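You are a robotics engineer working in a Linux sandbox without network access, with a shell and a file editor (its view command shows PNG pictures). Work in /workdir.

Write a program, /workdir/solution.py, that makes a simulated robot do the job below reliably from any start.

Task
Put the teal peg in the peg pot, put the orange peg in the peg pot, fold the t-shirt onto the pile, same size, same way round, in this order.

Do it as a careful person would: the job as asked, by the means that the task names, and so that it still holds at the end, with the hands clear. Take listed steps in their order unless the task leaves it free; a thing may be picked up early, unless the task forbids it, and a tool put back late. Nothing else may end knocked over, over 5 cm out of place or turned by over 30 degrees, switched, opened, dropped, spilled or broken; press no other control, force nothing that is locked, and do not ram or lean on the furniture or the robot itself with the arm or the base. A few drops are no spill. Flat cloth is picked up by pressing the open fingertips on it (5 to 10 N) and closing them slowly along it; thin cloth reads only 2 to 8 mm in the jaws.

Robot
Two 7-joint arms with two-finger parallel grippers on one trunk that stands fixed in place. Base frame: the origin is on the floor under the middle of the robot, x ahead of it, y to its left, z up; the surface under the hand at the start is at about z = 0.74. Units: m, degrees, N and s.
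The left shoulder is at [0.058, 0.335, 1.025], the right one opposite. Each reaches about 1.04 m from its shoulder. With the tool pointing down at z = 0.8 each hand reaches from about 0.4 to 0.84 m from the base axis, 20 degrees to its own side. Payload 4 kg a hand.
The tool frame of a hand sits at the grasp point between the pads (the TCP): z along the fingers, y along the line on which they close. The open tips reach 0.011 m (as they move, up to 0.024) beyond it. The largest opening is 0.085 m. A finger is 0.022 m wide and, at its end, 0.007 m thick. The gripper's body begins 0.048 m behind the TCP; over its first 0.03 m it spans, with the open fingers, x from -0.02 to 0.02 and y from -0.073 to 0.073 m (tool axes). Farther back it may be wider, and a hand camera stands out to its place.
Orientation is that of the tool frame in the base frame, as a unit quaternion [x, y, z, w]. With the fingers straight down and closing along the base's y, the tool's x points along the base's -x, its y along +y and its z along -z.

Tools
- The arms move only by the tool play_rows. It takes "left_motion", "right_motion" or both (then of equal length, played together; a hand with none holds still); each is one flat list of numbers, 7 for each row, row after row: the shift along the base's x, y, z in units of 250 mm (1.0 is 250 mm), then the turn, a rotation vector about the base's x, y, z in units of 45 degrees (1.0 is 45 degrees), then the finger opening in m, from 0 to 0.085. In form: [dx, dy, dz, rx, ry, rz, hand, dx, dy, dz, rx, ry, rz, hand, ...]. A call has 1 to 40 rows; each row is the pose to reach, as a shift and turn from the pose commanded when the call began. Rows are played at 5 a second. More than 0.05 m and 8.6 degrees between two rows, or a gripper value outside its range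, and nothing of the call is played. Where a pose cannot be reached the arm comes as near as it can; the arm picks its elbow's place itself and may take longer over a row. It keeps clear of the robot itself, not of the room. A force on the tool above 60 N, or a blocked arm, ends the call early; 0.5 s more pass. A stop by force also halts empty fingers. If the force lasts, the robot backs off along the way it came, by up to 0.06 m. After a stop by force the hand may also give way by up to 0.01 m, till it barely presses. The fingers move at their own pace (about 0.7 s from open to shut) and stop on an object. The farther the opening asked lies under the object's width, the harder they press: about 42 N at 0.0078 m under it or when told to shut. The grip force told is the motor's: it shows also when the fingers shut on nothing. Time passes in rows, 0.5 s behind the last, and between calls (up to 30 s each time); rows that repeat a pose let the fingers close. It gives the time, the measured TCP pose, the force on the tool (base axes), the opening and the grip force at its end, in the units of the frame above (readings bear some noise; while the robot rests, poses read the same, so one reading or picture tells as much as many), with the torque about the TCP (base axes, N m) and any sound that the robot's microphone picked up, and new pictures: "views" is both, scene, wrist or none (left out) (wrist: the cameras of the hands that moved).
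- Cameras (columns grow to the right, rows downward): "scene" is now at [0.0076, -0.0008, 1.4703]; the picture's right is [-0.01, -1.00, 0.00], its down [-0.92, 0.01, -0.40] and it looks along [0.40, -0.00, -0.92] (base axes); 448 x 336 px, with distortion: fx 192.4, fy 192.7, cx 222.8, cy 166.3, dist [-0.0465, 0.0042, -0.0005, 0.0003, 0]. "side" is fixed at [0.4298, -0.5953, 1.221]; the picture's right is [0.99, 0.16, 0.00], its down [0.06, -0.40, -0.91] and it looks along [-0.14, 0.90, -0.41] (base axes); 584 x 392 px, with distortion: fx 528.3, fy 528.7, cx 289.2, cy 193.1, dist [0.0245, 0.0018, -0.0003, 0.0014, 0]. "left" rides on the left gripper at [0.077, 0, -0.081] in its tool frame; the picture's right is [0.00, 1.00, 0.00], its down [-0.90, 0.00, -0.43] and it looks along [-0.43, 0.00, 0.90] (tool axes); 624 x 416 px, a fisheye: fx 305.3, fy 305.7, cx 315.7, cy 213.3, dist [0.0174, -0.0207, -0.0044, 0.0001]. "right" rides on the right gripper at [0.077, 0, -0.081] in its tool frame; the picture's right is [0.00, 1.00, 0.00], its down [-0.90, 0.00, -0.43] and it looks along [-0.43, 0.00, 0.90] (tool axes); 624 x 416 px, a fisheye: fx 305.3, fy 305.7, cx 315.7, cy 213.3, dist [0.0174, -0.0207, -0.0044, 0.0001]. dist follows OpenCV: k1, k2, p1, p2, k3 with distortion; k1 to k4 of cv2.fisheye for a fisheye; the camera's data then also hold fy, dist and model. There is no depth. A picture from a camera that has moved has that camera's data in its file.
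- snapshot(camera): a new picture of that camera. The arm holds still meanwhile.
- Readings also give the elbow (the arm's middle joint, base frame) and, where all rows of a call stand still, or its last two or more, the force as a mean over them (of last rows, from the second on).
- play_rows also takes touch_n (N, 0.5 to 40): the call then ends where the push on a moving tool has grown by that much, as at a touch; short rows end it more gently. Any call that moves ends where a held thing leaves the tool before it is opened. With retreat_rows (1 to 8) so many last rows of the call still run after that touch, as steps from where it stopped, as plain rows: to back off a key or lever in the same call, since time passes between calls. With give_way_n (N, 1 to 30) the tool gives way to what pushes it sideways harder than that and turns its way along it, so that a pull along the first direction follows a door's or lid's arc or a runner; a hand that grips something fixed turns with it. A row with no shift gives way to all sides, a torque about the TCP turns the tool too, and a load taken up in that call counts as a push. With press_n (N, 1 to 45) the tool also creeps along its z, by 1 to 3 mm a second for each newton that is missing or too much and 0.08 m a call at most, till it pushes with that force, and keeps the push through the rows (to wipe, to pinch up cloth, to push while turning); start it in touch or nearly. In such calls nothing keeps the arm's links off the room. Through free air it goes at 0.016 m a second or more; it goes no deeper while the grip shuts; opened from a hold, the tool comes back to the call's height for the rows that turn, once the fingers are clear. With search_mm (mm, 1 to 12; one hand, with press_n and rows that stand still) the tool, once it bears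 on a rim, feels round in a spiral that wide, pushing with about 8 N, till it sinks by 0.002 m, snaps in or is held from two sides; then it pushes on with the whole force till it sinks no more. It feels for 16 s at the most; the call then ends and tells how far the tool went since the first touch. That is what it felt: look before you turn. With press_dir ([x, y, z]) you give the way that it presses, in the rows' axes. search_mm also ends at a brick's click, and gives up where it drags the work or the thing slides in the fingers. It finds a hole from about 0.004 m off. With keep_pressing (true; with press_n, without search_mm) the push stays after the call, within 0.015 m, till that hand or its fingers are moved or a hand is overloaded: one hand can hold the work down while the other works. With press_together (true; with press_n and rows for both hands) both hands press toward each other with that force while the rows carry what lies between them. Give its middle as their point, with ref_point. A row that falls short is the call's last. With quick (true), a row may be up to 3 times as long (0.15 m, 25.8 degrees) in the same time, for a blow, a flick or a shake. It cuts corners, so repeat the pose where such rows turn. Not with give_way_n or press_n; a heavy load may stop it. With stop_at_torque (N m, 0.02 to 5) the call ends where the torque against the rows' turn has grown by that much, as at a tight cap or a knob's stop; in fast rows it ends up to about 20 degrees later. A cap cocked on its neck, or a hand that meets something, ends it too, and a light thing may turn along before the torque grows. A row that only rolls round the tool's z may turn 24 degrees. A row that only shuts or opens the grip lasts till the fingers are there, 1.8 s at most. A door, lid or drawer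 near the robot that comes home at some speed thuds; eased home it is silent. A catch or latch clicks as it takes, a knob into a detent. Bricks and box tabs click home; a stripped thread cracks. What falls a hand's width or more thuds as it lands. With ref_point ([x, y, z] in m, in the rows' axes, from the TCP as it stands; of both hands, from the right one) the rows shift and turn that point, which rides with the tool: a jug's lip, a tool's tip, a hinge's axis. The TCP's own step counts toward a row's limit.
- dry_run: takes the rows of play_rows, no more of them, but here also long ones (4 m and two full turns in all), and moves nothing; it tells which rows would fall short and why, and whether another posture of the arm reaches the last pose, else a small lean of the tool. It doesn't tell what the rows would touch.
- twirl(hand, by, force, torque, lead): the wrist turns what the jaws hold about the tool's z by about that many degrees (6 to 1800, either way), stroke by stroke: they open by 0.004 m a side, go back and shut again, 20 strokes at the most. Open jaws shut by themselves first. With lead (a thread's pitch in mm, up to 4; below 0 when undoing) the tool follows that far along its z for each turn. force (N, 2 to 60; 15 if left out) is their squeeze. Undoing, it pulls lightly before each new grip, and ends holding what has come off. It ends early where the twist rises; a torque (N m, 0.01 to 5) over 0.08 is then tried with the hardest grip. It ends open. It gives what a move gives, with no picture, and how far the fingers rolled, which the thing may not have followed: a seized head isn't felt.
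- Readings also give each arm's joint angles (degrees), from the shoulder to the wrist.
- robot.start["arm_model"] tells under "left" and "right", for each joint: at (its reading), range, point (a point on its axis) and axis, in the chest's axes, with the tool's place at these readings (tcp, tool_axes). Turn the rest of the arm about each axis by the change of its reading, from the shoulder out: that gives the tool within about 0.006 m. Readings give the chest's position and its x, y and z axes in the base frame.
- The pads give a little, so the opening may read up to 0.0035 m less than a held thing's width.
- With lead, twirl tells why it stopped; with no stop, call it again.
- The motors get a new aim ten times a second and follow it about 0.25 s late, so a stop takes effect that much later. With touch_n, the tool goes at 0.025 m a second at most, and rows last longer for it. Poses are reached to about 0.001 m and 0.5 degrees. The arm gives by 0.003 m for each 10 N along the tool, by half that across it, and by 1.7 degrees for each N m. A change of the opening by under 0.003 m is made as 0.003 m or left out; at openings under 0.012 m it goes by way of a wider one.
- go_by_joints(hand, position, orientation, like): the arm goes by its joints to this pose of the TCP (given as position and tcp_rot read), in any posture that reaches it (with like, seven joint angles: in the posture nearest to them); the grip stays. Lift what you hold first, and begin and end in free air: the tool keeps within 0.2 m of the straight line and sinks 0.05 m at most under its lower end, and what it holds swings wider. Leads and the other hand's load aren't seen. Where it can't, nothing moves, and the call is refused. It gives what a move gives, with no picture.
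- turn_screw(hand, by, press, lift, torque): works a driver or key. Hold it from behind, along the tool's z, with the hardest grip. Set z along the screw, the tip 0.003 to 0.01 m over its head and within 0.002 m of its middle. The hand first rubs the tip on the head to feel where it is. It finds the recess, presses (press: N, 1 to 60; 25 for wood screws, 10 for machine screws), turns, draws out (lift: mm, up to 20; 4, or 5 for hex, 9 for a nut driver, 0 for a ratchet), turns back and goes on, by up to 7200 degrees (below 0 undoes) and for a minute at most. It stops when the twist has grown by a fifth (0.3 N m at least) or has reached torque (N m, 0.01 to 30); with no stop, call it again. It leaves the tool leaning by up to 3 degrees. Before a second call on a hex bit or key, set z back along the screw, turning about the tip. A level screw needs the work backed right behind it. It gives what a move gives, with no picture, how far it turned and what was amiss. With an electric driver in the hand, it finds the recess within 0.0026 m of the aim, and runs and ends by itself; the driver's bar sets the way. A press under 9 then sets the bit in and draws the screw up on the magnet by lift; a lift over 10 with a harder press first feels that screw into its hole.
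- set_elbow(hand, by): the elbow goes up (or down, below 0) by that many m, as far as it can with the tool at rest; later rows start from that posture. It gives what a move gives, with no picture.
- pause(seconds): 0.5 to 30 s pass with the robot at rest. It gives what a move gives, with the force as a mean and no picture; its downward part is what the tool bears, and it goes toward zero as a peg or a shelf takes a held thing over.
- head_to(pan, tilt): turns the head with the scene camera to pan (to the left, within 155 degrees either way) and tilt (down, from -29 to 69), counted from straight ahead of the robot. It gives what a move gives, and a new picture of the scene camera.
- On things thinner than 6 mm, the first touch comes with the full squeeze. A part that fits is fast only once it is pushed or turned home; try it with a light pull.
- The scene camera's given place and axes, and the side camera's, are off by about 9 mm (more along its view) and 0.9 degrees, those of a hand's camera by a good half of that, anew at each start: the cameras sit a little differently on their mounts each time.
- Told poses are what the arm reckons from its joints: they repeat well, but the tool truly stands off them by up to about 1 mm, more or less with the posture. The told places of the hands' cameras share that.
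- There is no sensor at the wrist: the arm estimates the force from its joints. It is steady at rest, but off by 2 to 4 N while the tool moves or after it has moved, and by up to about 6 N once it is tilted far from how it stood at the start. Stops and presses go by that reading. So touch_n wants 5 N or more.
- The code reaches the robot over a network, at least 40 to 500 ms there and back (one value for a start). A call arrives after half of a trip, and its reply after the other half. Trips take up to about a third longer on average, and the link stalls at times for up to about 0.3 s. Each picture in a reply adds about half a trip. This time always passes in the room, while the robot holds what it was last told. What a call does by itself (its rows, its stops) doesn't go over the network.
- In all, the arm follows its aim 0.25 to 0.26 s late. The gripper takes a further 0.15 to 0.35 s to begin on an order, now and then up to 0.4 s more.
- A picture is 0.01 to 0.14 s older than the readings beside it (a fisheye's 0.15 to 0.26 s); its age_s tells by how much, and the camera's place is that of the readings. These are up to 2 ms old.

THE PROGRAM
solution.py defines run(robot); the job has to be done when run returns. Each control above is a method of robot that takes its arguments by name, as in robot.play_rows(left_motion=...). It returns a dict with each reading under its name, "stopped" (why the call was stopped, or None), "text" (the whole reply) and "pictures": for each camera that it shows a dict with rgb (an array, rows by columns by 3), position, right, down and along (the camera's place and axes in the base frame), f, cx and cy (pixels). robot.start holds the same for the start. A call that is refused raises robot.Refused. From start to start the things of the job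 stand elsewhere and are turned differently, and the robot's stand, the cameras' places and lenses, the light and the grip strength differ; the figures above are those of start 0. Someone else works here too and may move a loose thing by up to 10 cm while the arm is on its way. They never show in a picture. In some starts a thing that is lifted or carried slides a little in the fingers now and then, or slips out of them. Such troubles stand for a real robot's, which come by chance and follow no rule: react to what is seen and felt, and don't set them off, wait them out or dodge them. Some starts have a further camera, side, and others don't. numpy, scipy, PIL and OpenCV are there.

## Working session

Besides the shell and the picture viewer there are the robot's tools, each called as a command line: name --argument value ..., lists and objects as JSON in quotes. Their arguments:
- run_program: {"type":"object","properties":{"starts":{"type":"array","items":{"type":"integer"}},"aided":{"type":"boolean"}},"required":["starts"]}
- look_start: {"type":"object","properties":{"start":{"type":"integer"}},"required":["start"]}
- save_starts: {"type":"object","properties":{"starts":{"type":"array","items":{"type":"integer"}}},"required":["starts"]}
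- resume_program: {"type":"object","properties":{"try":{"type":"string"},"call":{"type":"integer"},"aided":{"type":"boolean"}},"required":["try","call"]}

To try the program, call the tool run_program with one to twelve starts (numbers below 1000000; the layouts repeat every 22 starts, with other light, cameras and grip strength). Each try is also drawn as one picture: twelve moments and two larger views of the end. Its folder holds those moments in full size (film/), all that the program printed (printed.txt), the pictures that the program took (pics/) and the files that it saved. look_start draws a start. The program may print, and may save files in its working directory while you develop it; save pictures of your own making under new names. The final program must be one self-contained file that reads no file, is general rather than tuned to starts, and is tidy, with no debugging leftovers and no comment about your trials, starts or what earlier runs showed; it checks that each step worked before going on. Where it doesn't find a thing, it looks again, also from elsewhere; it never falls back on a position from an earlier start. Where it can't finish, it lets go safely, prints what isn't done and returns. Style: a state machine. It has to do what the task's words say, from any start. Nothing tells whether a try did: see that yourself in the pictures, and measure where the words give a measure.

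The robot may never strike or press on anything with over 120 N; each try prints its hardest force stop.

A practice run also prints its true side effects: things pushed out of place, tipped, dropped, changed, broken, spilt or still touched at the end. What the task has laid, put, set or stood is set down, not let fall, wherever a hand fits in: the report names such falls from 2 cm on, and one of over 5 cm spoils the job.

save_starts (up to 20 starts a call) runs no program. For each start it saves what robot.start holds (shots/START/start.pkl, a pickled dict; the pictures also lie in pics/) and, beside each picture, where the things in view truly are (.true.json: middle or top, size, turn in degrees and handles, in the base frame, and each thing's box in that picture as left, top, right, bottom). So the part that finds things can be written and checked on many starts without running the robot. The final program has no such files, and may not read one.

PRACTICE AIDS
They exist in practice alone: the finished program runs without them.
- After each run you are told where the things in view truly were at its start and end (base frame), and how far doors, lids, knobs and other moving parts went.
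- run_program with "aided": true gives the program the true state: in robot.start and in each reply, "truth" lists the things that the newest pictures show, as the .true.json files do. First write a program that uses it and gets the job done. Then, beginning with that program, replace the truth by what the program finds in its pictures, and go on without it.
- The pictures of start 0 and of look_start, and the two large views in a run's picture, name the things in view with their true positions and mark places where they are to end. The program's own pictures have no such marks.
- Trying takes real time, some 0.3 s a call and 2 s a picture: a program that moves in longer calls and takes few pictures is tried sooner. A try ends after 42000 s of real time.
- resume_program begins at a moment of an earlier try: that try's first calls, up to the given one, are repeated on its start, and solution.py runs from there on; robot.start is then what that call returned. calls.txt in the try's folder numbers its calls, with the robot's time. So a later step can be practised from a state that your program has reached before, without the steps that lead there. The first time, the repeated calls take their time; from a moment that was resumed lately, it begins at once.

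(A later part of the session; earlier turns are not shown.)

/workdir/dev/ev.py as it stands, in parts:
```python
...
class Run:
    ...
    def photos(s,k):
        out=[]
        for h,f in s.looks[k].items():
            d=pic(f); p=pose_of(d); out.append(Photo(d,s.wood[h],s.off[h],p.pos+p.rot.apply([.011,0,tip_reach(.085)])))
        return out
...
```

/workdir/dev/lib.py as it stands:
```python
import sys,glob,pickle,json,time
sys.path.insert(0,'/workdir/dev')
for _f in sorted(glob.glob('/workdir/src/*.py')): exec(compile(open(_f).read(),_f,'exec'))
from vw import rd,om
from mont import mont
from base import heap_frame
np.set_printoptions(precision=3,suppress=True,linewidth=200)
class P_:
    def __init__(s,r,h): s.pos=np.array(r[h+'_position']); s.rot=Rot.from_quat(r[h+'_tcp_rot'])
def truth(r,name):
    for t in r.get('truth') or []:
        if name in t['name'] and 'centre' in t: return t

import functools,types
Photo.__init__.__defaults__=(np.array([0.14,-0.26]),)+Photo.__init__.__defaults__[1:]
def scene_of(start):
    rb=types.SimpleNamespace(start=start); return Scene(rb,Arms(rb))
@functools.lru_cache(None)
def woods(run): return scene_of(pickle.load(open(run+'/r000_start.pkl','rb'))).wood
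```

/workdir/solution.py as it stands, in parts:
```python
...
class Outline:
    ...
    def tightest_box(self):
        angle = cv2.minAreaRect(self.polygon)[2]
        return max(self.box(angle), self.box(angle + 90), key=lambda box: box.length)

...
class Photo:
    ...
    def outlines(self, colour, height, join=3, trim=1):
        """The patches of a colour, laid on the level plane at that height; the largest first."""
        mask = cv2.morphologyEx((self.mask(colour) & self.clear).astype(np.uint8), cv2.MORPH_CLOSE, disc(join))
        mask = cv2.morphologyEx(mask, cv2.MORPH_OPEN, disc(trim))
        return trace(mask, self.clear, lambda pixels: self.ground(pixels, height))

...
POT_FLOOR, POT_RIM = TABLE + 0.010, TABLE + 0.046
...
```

run_program --starts '[297,298,299,300,301,302,303,304,305,306,307,308]'

```text
start 297: the program ran to its end; ended at 343 s after 110 calls; force stops 0; side effects: none; picture: runs/039_start297/film.png
truly, at the start (base frame, m): teal peg middle [0.318, -0.009, 0.748], turned 2.0 degrees; peg pot top [0.572, 0.084, 0.75], turned -110.0 degrees; orange peg middle [0.447, 0.032, 0.752], turned -118.0 degrees; yellow t-shirt middle [0.503, -0.225, 0.775], its own corners (two of the hem, then the upper outer ends) [[0.458, -0.238, 0.743], [0.5, -0.238, 0.741], [0.559, -0.289, 0.741], [0.467, -0.127, 0.741]], the middle of its top edge [0.553, -0.202, 0.746], 21% lying open; peg pot middle [0.572, 0.084, 0.766], turned -110.0 degrees; peg mat middle [0.511, 0.106, 0.743], turned -110.0 degrees
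truly, at the end (base frame, m): teal peg middle [0.594, 0.094, 0.758], turned -17.0 degrees; peg pot top [0.587, 0.073, 0.75], turned -108.0 degrees; orange peg middle [0.58, 0.055, 0.758], turned 162.0 degrees; yellow t-shirt middle [0.504, -0.657, 0.807], its own corners (two of the hem, then the upper outer ends) [[0.582, -0.656, 0.792], [0.573, -0.71, 0.799], [0.514, -0.634, 0.809], [0.516, -0.69, 0.803]], the middle of its top edge [0.6, -0.699, 0.792], 24% lying open; folded blue t-shirt middle [0.517, -0.669, 0.78], turned -114.0 degrees; folded green t-shirt middle [0.526, -0.664, 0.759], turned -117.0 degrees; clothes board middle [0.523, -0.667, 0.744], turned -116.0 degrees

start 298: the program ran to its end; ended at 353 s after 110 calls; force stops 0; side effects: none; picture: runs/039_start298/film.png
truly, at the start (base frame, m): teal peg middle [0.521, 0.165, 0.751], turned 37.0 degrees; peg pot top [0.741, 0.161, 0.75], turned -107.0 degrees; orange peg middle [0.608, 0.12, 0.753], turned 81.0 degrees; yellow t-shirt middle [0.653, -0.033, 0.775], its own corners (two of the hem, then the upper outer ends) [[0.607, -0.036, 0.743], [0.648, -0.045, 0.741], [0.695, -0.108, 0.741], [0.639, 0.07, 0.741]], the middle of its top edge [0.707, -0.022, 0.746], 21% lying open; peg mat middle [0.679, 0.18, 0.743], turned -107.0 degrees
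truly, at the end (base frame, m): teal peg middle [0.766, 0.171, 0.758], turned -13.0 degrees; peg pot top [0.76, 0.151, 0.75], turned -104.0 degrees; orange peg middle [0.754, 0.134, 0.758], turned -16.0 degrees; yellow t-shirt middle [0.77, -0.518, 0.804], its own corners (two of the hem, then the upper outer ends) [[0.848, -0.479, 0.798], [0.863, -0.529, 0.798], [0.776, -0.478, 0.8], [0.802, -0.555, 0.808]], the middle of its top edge [0.884, -0.491, 0.792], 26% lying open

start 299: the program ran to its end; ended at 331 s after 109 calls; force stops 0; side effects: none; picture: runs/039_start299/film.png
truly, at the start (base frame, m): teal peg middle [0.409, 0.132, 0.748], turned -31.0 degrees; peg pot top [0.687, 0.137, 0.75], turned -113.0 degrees; orange peg middle [0.559, 0.107, 0.754], turned 95.0 degrees; yellow t-shirt middle [0.539, -0.116, 0.775], its own corners (two of the hem, then the upper outer ends) [[0.496, -0.132, 0.743], [0.537, -0.129, 0.741], [0.6, -0.176, 0.741], [0.496, -0.021, 0.741]], the middle of its top edge [0.588, -0.09, 0.746], 21% lying open; peg mat middle [0.627, 0.162, 0.743], turned -113.0 degrees; peg pot middle [0.687, 0.137, 0.766], turned -113.0 degrees
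truly, at the end (base frame, m): teal peg middle [0.695, 0.155, 0.758], turned -24.0 degrees; peg pot top [0.687, 0.137, 0.75], turned -113.0 degrees; orange peg middle [0.677, 0.12, 0.758], turned 158.0 degrees; yellow t-shirt middle [0.55, -0.481, 0.807], its own corners (two of the hem, then the upper outer ends) [[0.623, -0.435, 0.792], [0.646, -0.512, 0.795], [0.539, -0.438, 0.808], [0.562, -0.5, 0.804]], the middle of its top edge [0.647, -0.47, 0.792], 23% lying open; folded blue t-shirt middle [0.558, -0.483, 0.78], turned -80.0 degrees; folded green t-shirt middle [0.569, -0.471, 0.759], turned -83.0 degrees; clothes board middle [0.562, -0.477, 0.744], turned -82.0 degrees

start 300: the program ran to its end; ended at 88 s after 33 calls; force stops 0; side effects: none; picture: runs/039_start300/film.png
truly, at the start (base frame, m): teal peg middle [0.43, 0.447, 0.753], turned 78.0 degrees; peg pot top [0.586, 0.529, 0.75], turned 120.0 degrees; orange peg middle [0.506, 0.477, 0.754], turned 118.0 degrees; yellow t-shirt middle [0.724, 0.354, 0.775], its own corners (two of the hem, then the upper outer ends) [[0.697, 0.317, 0.743], [0.73, 0.342, 0.741], [0.808, 0.337, 0.741], [0.636, 0.411, 0.741]], the middle of its top edge [0.751, 0.403, 0.746], 20% lying open; peg mat middle [0.522, 0.543, 0.743], turned -58.0 degrees; peg pot middle [0.586, 0.529, 0.766], turned 120.0 degrees
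truly, at the end (base frame, m): teal peg middle [0.582, 0.55, 0.758], turned 29.0 degrees; peg pot top [0.586, 0.529, 0.75], turned 120.0 degrees; orange peg middle [0.599, 0.514, 0.758], turned 30.0 degrees; yellow t-shirt middle [0.724, 0.354, 0.775], its own corners (two of the hem, then the upper outer ends) [[0.697, 0.317, 0.743], [0.73, 0.342, 0.741], [0.808, 0.337, 0.741], [0.636, 0.411, 0.741]], the middle of its top edge [0.751, 0.403, 0.746], 20% lying open; peg mat middle [0.522, 0.543, 0.743], turned -58.0 degrees; peg pot middle [0.586, 0.529, 0.766], turned 120.0 degrees
Giving up: the right hand can't reach [0.83 0.35 0.74]
Not done: the t-shirt isn't folded neatly on the pile

start 301: the program ran to its end; ended at 345 s after 113 calls; force stops 0; side effects: none; picture: runs/039_start301/film.png
truly, at the start (base frame, m): teal peg middle [0.536, -0.003, 0.752], turned 127.0 degrees; peg pot top [0.654, 0.086, 0.75], turned -100.0 degrees; orange peg middle [0.557, 0.093, 0.754], turned -91.0 degrees; yellow t-shirt middle [0.609, -0.232, 0.775], its own corners (two of the hem, then the upper outer ends) [[0.566, -0.248, 0.743], [0.607, -0.245, 0.741], [0.67, -0.292, 0.741], [0.566, -0.137, 0.741]], the middle of its top edge [0.658, -0.206, 0.746], 21% lying open; peg mat middle [0.594, 0.096, 0.743], turned -85.0 degrees; peg pot middle [0.654, 0.086, 0.766], turned -100.0 degrees
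truly, at the end (base frame, m): teal peg middle [0.661, 0.108, 0.758], turned 169.0 degrees; peg pot top [0.654, 0.086, 0.75], turned -100.0 degrees; orange peg middle [0.654, 0.068, 0.758], turned -10.0 degrees; yellow t-shirt middle [0.616, -0.583, 0.807], its own corners (two of the hem, then the upper outer ends) [[0.676, -0.501, 0.792], [0.683, -0.581, 0.792], [0.596, -0.539, 0.806], [0.624, -0.608, 0.804]], the middle of its top edge [0.709, -0.535, 0.798], 23% lying open; folded blue t-shirt middle [0.623, -0.58, 0.78], turned -62.0 degrees; folded green t-shirt middle [0.629, -0.576, 0.759], turned -64.0 degrees; clothes board middle [0.625, -0.574, 0.744], turned -63.0 degrees

start 302: the program ran to its end; ended at 320 s after 99 calls; force stops 0; side effects: none; picture: runs/039_start302/film.png
truly, at the start (base frame, m): teal peg middle [0.513, 0.11, 0.754], turned -179.0 degrees; peg pot top [0.682, 0.12, 0.75], turned -79.0 degrees; orange peg middle [0.508, 0.267, 0.748], turned 13.0 degrees; yellow t-shirt middle [0.505, -0.068, 0.775], its own corners (two of the hem, then the upper outer ends) [[0.46, -0.059, 0.743], [0.497, -0.078, 0.741], [0.526, -0.151, 0.741], [0.52, 0.035, 0.741]], the middle of its top edge [0.561, -0.072, 0.746], 20% lying open; peg mat middle [0.629, 0.141, 0.743], turned -86.0 degrees; peg pot middle [0.682, 0.12, 0.766], turned -79.0 degrees; folded blue t-shirt middle [0.601, -0.503, 0.78], turned -88.0 degrees; folded green t-shirt middle [0.611, -0.499, 0.759], turned -91.0 degrees; clothes board middle [0.606, -0.499, 0.744], turned -90.0 degrees
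truly, at the end (base frame, m): teal peg middle [0.68, 0.139, 0.758], turned -169.0 degrees; peg pot top [0.682, 0.12, 0.75], turned -79.0 degrees; orange peg middle [0.686, 0.099, 0.758], turned 10.0 degrees; yellow t-shirt middle [0.592, -0.507, 0.808], its own corners (two of the hem, then the upper outer ends) [[0.655, -0.46, 0.792], [0.684, -0.534, 0.799], [0.596, -0.49, 0.8], [0.59, -0.554, 0.804]], the middle of its top edge [0.691, -0.499, 0.792], 23% lying open; folded blue t-shirt middle [0.601, -0.503, 0.78], turned -88.0 degrees; folded green t-shirt middle [0.611, -0.499, 0.759], turned -91.0 degrees; clothes board middle [0.606, -0.499, 0.744], turned -90.0 degrees

start 303: the program ran to its end; ended at 330 s after 103 calls; force stops 0; side effects: none; picture: runs/039_start303/film.png
truly, at the start (base frame, m): teal peg middle [0.53, 0.059, 0.752], turned -96.0 degrees; peg pot top [0.71, 0.115, 0.75], turned -103.0 degrees; orange peg middle [0.623, 0.146, 0.754], turned 54.0 degrees; yellow t-shirt middle [0.582, -0.125, 0.775], its own corners (two of the hem, then the upper outer ends) [[0.536, -0.116, 0.743], [0.573, -0.135, 0.741], [0.602, -0.208, 0.741], [0.595, -0.021, 0.741]], the middle of its top edge [0.637, -0.128, 0.746], 21% lying open; peg mat middle [0.646, 0.13, 0.743], turned -103.0 degrees; peg pot middle [0.71, 0.115, 0.766], turned -103.0 degrees; folded blue t-shirt middle [0.682, -0.555, 0.78], turned -71.0 degrees; folded green t-shirt middle [0.69, -0.545, 0.759], turned -74.0 degrees
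truly, at the end (base frame, m): teal peg middle [0.713, 0.137, 0.758], turned -13.0 degrees; peg pot top [0.71, 0.115, 0.75], turned -103.0 degrees; orange peg middle [0.707, 0.095, 0.758], turned -12.0 degrees; yellow t-shirt middle [0.664, -0.558, 0.805], its own corners (two of the hem, then the upper outer ends) [[0.73, -0.501, 0.8], [0.751, -0.578, 0.793], [0.629, -0.535, 0.8], [0.655, -0.538, 0.812]], the middle of its top edge [0.773, -0.516, 0.792], 26% lying open; folded blue t-shirt middle [0.682, -0.555, 0.78], turned -71.0 degrees

start 304: the program ran to its end; ended at 301 s after 100 calls; force stops 0; side effects: none; picture: runs/039_start304/film.png
truly, at the start (base frame, m): teal peg middle [0.412, 0.047, 0.751], turned 37.0 degrees; peg pot top [0.308, 0.103, 0.748], turned 166.0 degrees; orange peg middle [0.474, 0.105, 0.754], turned -25.0 degrees; yellow t-shirt middle [0.477, -0.161, 0.775], its own corners (two of the hem, then the upper outer ends) [[0.431, -0.165, 0.743], [0.472, -0.173, 0.741], [0.52, -0.235, 0.741], [0.462, -0.058, 0.741]], the middle of its top edge [0.531, -0.149, 0.746], 21% lying open; peg mat middle [0.473, 0.132, 0.743], turned -106.0 degrees; peg pot middle [0.307, 0.103, 0.764], turned 166.0 degrees; folded blue t-shirt middle [0.42, -0.558, 0.78], turned -101.0 degrees; folded green t-shirt middle [0.43, -0.559, 0.759], turned -104.0 degrees; clothes board middle [0.426, -0.554, 0.744], turned -103.0 degrees
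truly, at the end (base frame, m): teal peg middle [0.293, 0.104, 0.755], turned -104.0 degrees; peg pot top [0.312, 0.1, 0.747], turned 163.0 degrees; orange peg middle [0.332, 0.093, 0.757], turned -106.0 degrees; yellow t-shirt middle [0.413, -0.556, 0.807], its own corners (two of the hem, then the upper outer ends) [[0.504, -0.538, 0.796], [0.48, -0.608, 0.796], [0.386, -0.577, 0.805], [0.425, -0.585, 0.82]], the middle of its top edge [0.505, -0.587, 0.793], 23% lying open; folded blue t-shirt middle [0.421, -0.558, 0.78], turned -101.0 degrees; folded green t-shirt middle [0.43, -0.559, 0.759], turned -104.0 degrees; clothes board middle [0.426, -0.554, 0.744], turned -103.0 degrees

start 305: the program ran to its end; ended at 396 s after 118 calls; force stops 0; side effects: none; picture: runs/039_start305/film.png
truly, at the start (base frame, m): teal peg middle [0.416, 0.132, 0.753], turned 41.0 degrees; peg pot top [0.587, 0.196, 0.75], turned 88.0 degrees; orange peg middle [0.311, 0.135, 0.748], turned -32.0 degrees; yellow t-shirt middle [0.455, -0.217, 0.775], its own corners (two of the hem, then the upper outer ends) [[0.412, -0.233, 0.743], [0.453, -0.23, 0.741], [0.517, -0.276, 0.741], [0.412, -0.122, 0.741]], the middle of its top edge [0.504, -0.191, 0.747], 20% lying open; peg mat middle [0.526, 0.213, 0.743], turned -88.0 degrees; peg pot middle [0.587, 0.196, 0.766], turned 88.0 degrees
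truly, at the end (base frame, m): teal peg middle [0.587, 0.214, 0.758], turned -4.0 degrees; peg pot top [0.587, 0.196, 0.75], turned 88.0 degrees; orange peg middle [0.586, 0.176, 0.758], turned -4.0 degrees; yellow t-shirt middle [0.562, -0.544, 0.807], its own corners (two of the hem, then the upper outer ends) [[0.65, -0.546, 0.797], [0.636, -0.598, 0.799], [0.562, -0.554, 0.799], [0.548, -0.571, 0.816]], the middle of its top edge [0.661, -0.561, 0.792], 24% lying open; folded blue t-shirt middle [0.569, -0.55, 0.78], turned -107.0 degrees; folded green t-shirt middle [0.579, -0.549, 0.759], turned -110.0 degrees; clothes board middle [0.576, -0.547, 0.744], turned -108.0 degrees

start 306: the program ran to its end; ended at 353 s after 118 calls; force stops 0; side effects: none; picture: runs/039_start306/film.png
truly, at the start (base frame, m): teal peg middle [0.593, 0.146, 0.754], turned 137.0 degrees; peg pot top [0.725, 0.173, 0.75], turned -106.0 degrees; orange peg middle [0.455, 0.146, 0.748], turned -58.0 degrees; yellow t-shirt middle [0.626, -0.208, 0.775], its own corners (two of the hem, then the upper outer ends) [[0.581, -0.22, 0.743], [0.623, -0.221, 0.741], [0.682, -0.272, 0.741], [0.591, -0.109, 0.741]], the middle of its top edge [0.676, -0.186, 0.747], 20% lying open; peg mat middle [0.662, 0.191, 0.743], turned -106.0 degrees; peg pot middle [0.725, 0.173, 0.766], turned -106.0 degrees
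truly, at the end (base frame, m): teal peg middle [0.732, 0.191, 0.758], turned 166.0 degrees; peg pot top [0.725, 0.173, 0.75], turned -106.0 degrees; orange peg middle [0.718, 0.154, 0.758], turned -19.0 degrees; yellow t-shirt middle [0.689, -0.514, 0.805], its own corners (two of the hem, then the upper outer ends) [[0.781, -0.504, 0.798], [0.765, -0.563, 0.798], [0.698, -0.511, 0.796], [0.687, -0.56, 0.804]], the middle of its top edge [0.796, -0.537, 0.792], 25% lying open; folded blue t-shirt middle [0.698, -0.53, 0.78], turned -106.0 degrees

start 307: the program ran to its end; ended at 324 s after 102 calls; force stops 0; side effects: none; picture: runs/039_start307/film.png
truly, at the start (base frame, m): teal peg middle [0.519, 0.437, 0.748], turned -60.0 degrees; peg pot top [0.712, 0.611, 0.75], turned -83.0 degrees; orange peg middle [0.624, 0.519, 0.753], turned -47.0 degrees; yellow t-shirt middle [0.648, 0.234, 0.775], its own corners (two of the hem, then the upper outer ends) [[0.603, 0.224, 0.743], [0.644, 0.222, 0.741], [0.701, 0.167, 0.741], [0.618, 0.334, 0.741]], the middle of its top edge [0.7, 0.254, 0.746], 20% lying open; peg mat middle [0.647, 0.602, 0.743], turned -83.0 degrees; folded blue t-shirt middle [0.563, -0.138, 0.78], turned -61.0 degrees; folded green t-shirt middle [0.569, -0.133, 0.759], turned -64.0 degrees; peg pot middle [0.712, 0.611, 0.766], turned -83.0 degrees; clothes board middle [0.565, -0.131, 0.744], turned -62.0 degrees
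truly, at the end (base frame, m): teal peg middle [0.714, 0.631, 0.758], turned -171.0 degrees; peg pot top [0.712, 0.611, 0.75], turned -83.0 degrees; orange peg middle [0.716, 0.593, 0.758], turned 8.0 degrees; yellow t-shirt middle [0.55, -0.154, 0.809], its own corners (two of the hem, then the upper outer ends) [[0.602, -0.073, 0.792], [0.623, -0.148, 0.796], [0.539, -0.167, 0.808], [0.544, -0.138, 0.81]], the middle of its top edge [0.651, -0.104, 0.792], 24% lying open; peg mat middle [0.647, 0.602, 0.743], turned -83.0 degrees

start 308: the program ran to its end; ended at 360 s after 117 calls; force stops 0; side effects: none; picture: runs/039_start308/film.png
truly, at the start (base frame, m): teal peg middle [0.343, 0.136, 0.748], turned -1.0 degrees; peg pot top [0.522, 0.25, 0.75], turned -118.0 degrees; orange peg middle [0.369, 0.228, 0.752], turned -71.0 degrees; yellow t-shirt middle [0.351, -0.04, 0.775], its own corners (two of the hem, then the upper outer ends) [[0.305, -0.037, 0.743], [0.344, -0.051, 0.741], [0.383, -0.119, 0.741], [0.351, 0.065, 0.741]], the middle of its top edge [0.406, -0.036, 0.746], 21% lying open; peg pot middle [0.522, 0.25, 0.766], turned -118.0 degrees; peg mat middle [0.465, 0.281, 0.743], turned -118.0 degrees; folded blue t-shirt middle [0.377, -0.467, 0.78], turned -70.0 degrees; folded green t-shirt middle [0.385, -0.458, 0.759], turned -72.0 degrees; clothes board middle [0.38, -0.461, 0.744], turned -71.0 degrees
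truly, at the end (base frame, m): teal peg middle [0.533, 0.266, 0.758], turned -28.0 degrees; peg pot top [0.522, 0.25, 0.75], turned -118.0 degrees; orange peg middle [0.513, 0.232, 0.758], turned -31.0 degrees; yellow t-shirt middle [0.369, -0.465, 0.806], its own corners (two of the hem, then the upper outer ends) [[0.446, -0.388, 0.8], [0.475, -0.462, 0.8], [0.365, -0.482, 0.795], [0.356, -0.467, 0.802]], the middle of its top edge [0.466, -0.423, 0.795], 24% lying open; folded blue t-shirt middle [0.377, -0.467, 0.78], turned -70.0 degrees; folded green t-shirt middle [0.385, -0.458, 0.759], turned -72.0 degrees; clothes board middle [0.38, -0.461, 0.744], turned -71.0 degrees; peg mat middle [0.465, 0.281, 0.743], turned -118.0 degrees; peg pot middle [0.522, 0.25, 0.766], turned -118.0 degrees
```

```bash
cd /workdir && cmp solution.py runs/039_start297/solution.py && cat src/*.py | cmp - solution.py && echo same && python dev/ev.py 039 "[297,298,299,301,302,303,304,305,306,307,308]" 4 && cp tmp/a.png tmp/e039.png; cat runs/039_start*/printed.txt
```

```text
same
297 looks 6 pile [218, 179] size [211, 190] overhang back/collar [6, -13] right/left [-5, 16] fill 0.86
298 looks 6 pile [217, 178] size [227, 188] overhang back/collar [4, 6] right/left [22, -12] fill 0.86
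298 looks 6 pile [217, 178] size [230, 186] overhang back/collar [7, 5] right/left [-1, 9] fill 0.87
299 looks 7 pile [217, 180] size [220, 186] overhang back/collar [-2, 5] right/left [-2, 8] fill 0.82
301 looks 6 pile [216, 179] size [202, 190] overhang back/collar [-14, -1] right/left [10, 0] fill 0.79
302 looks 6 pile [218, 179] size [212, 182] overhang back/collar [-1, -4] right/left [0, 3] fill 0.87
303 looks 6 pile [217, 179] size [227, 190] overhang back/collar [8, 2] right/left [5, 6] fill 0.85
304 looks 6 pile [217, 180] size [210, 190] overhang back/collar [-5, -1] right/left [3, 8] fill 0.84
305 looks 8 pile [219, 179] size [216, 187] overhang back/collar [-1, -2] right/left [-1, 9] fill 0.84
306 looks 6 pile [218, 180] size [224, 186] overhang back/collar [6, 0] right/left [-8, 14] fill 0.86
307 looks 6 pile [217, 180] size [225, 184] overhang back/collar [11, -4] right/left [10, -5] fill 0.83
308 looks 8 pile [217, 180] size [212, 193] overhang back/collar [-3, -1] right/left [1, 12] fill 0.88
Giving up: the right hand can't reach [0.83 0.35 0.74]
Not done: the t-shirt isn't folded neatly on the pile
```

View /workdir/tmp/e039.png

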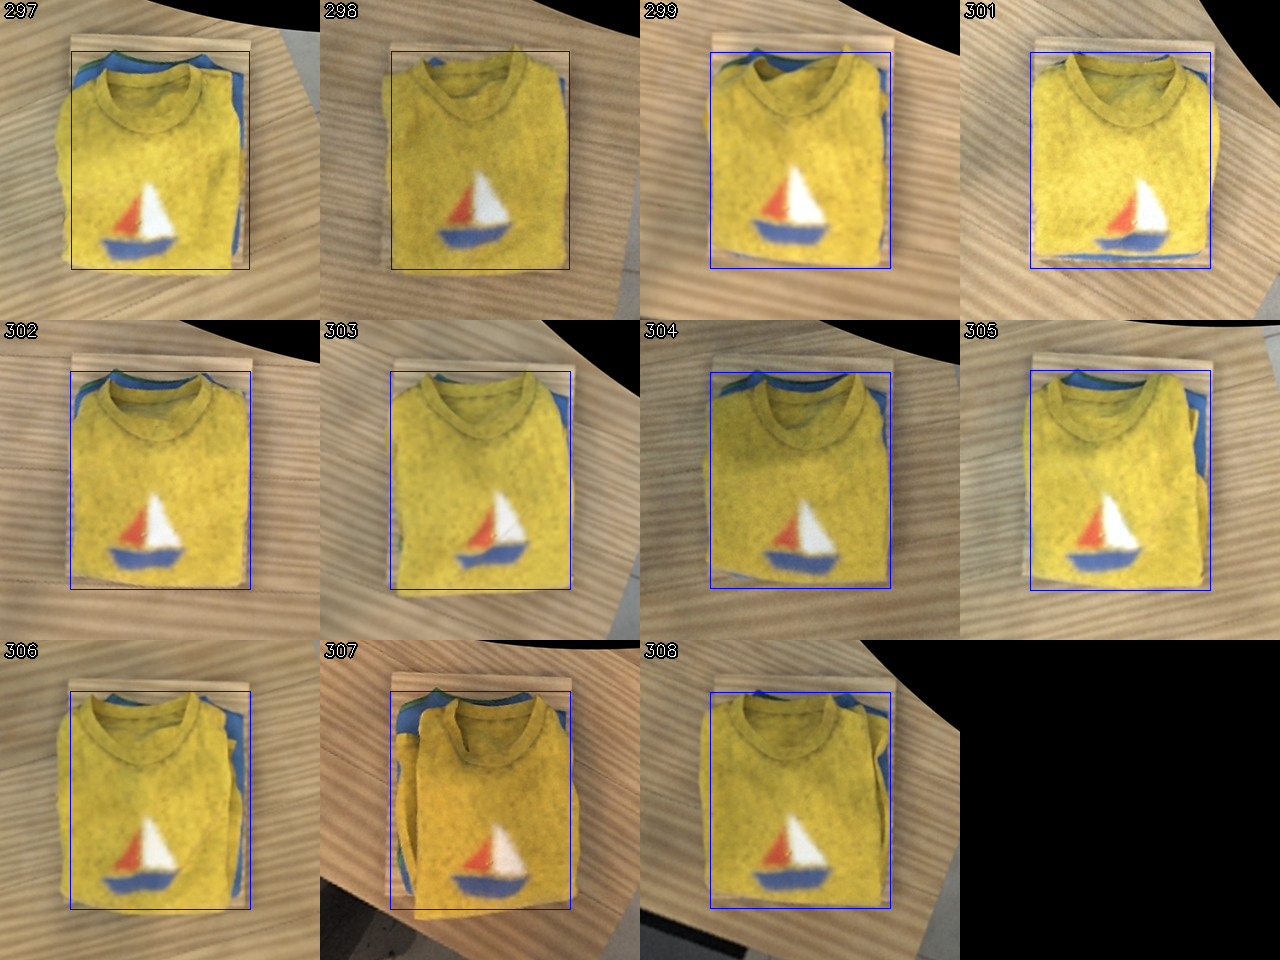

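```bash
cd /workdir && python - <<'E'
import sys; sys.path.insert(0,'dev')
from ev import *
for n in (297,298,304):
    R=Run('039',n); two=[k for k in R.looks if k and len(R.looks[k])==2]; out=[]
    for k in R.looks:
        if not k or 'left' not in R.looks[k]: continue
        ph=[p for h,p in zip(R.looks[k],R.photos(k)) if h=='left'][0]
        pots=[o.tightest_box() for o in ph.outlines('red',POT_RIM) if o.area>.006 and not o.hidden.any()]
        if pots: out.append(f"{k}{'*' if k in two else ''}:{mm(pots[0].centre)}")
    print(n,'cloth looks',two,'\n  ',' '.join(out))
E
python -c "import ast;ast.parse(open('solution.py').read());print('ok')"; wc -l solution.py; grep -n "print(" solution.py
```

```text
297 cloth looks [62, 71, 81, 97, 113, 124] 
   20:[573, 86] 33:[573, 86] 47:[573, 86] 141:[588, 75]
298 cloth looks [61, 70, 80, 95, 109, 117] 
   18:[743, 162] 32:[742, 161] 46:[743, 162] 142:[762, 153]
304 cloth looks [55, 65, 75, 91, 107, 114] 
   13:[310, 102] 27:[309, 101] 40:[310, 102] 91*:[322, 99] 107*:[322, 98] 130:[313, 98]
ok
1603 solution.py
1598:        print("Giving up:", reason)
1603:        print("Not done:", missing)
```

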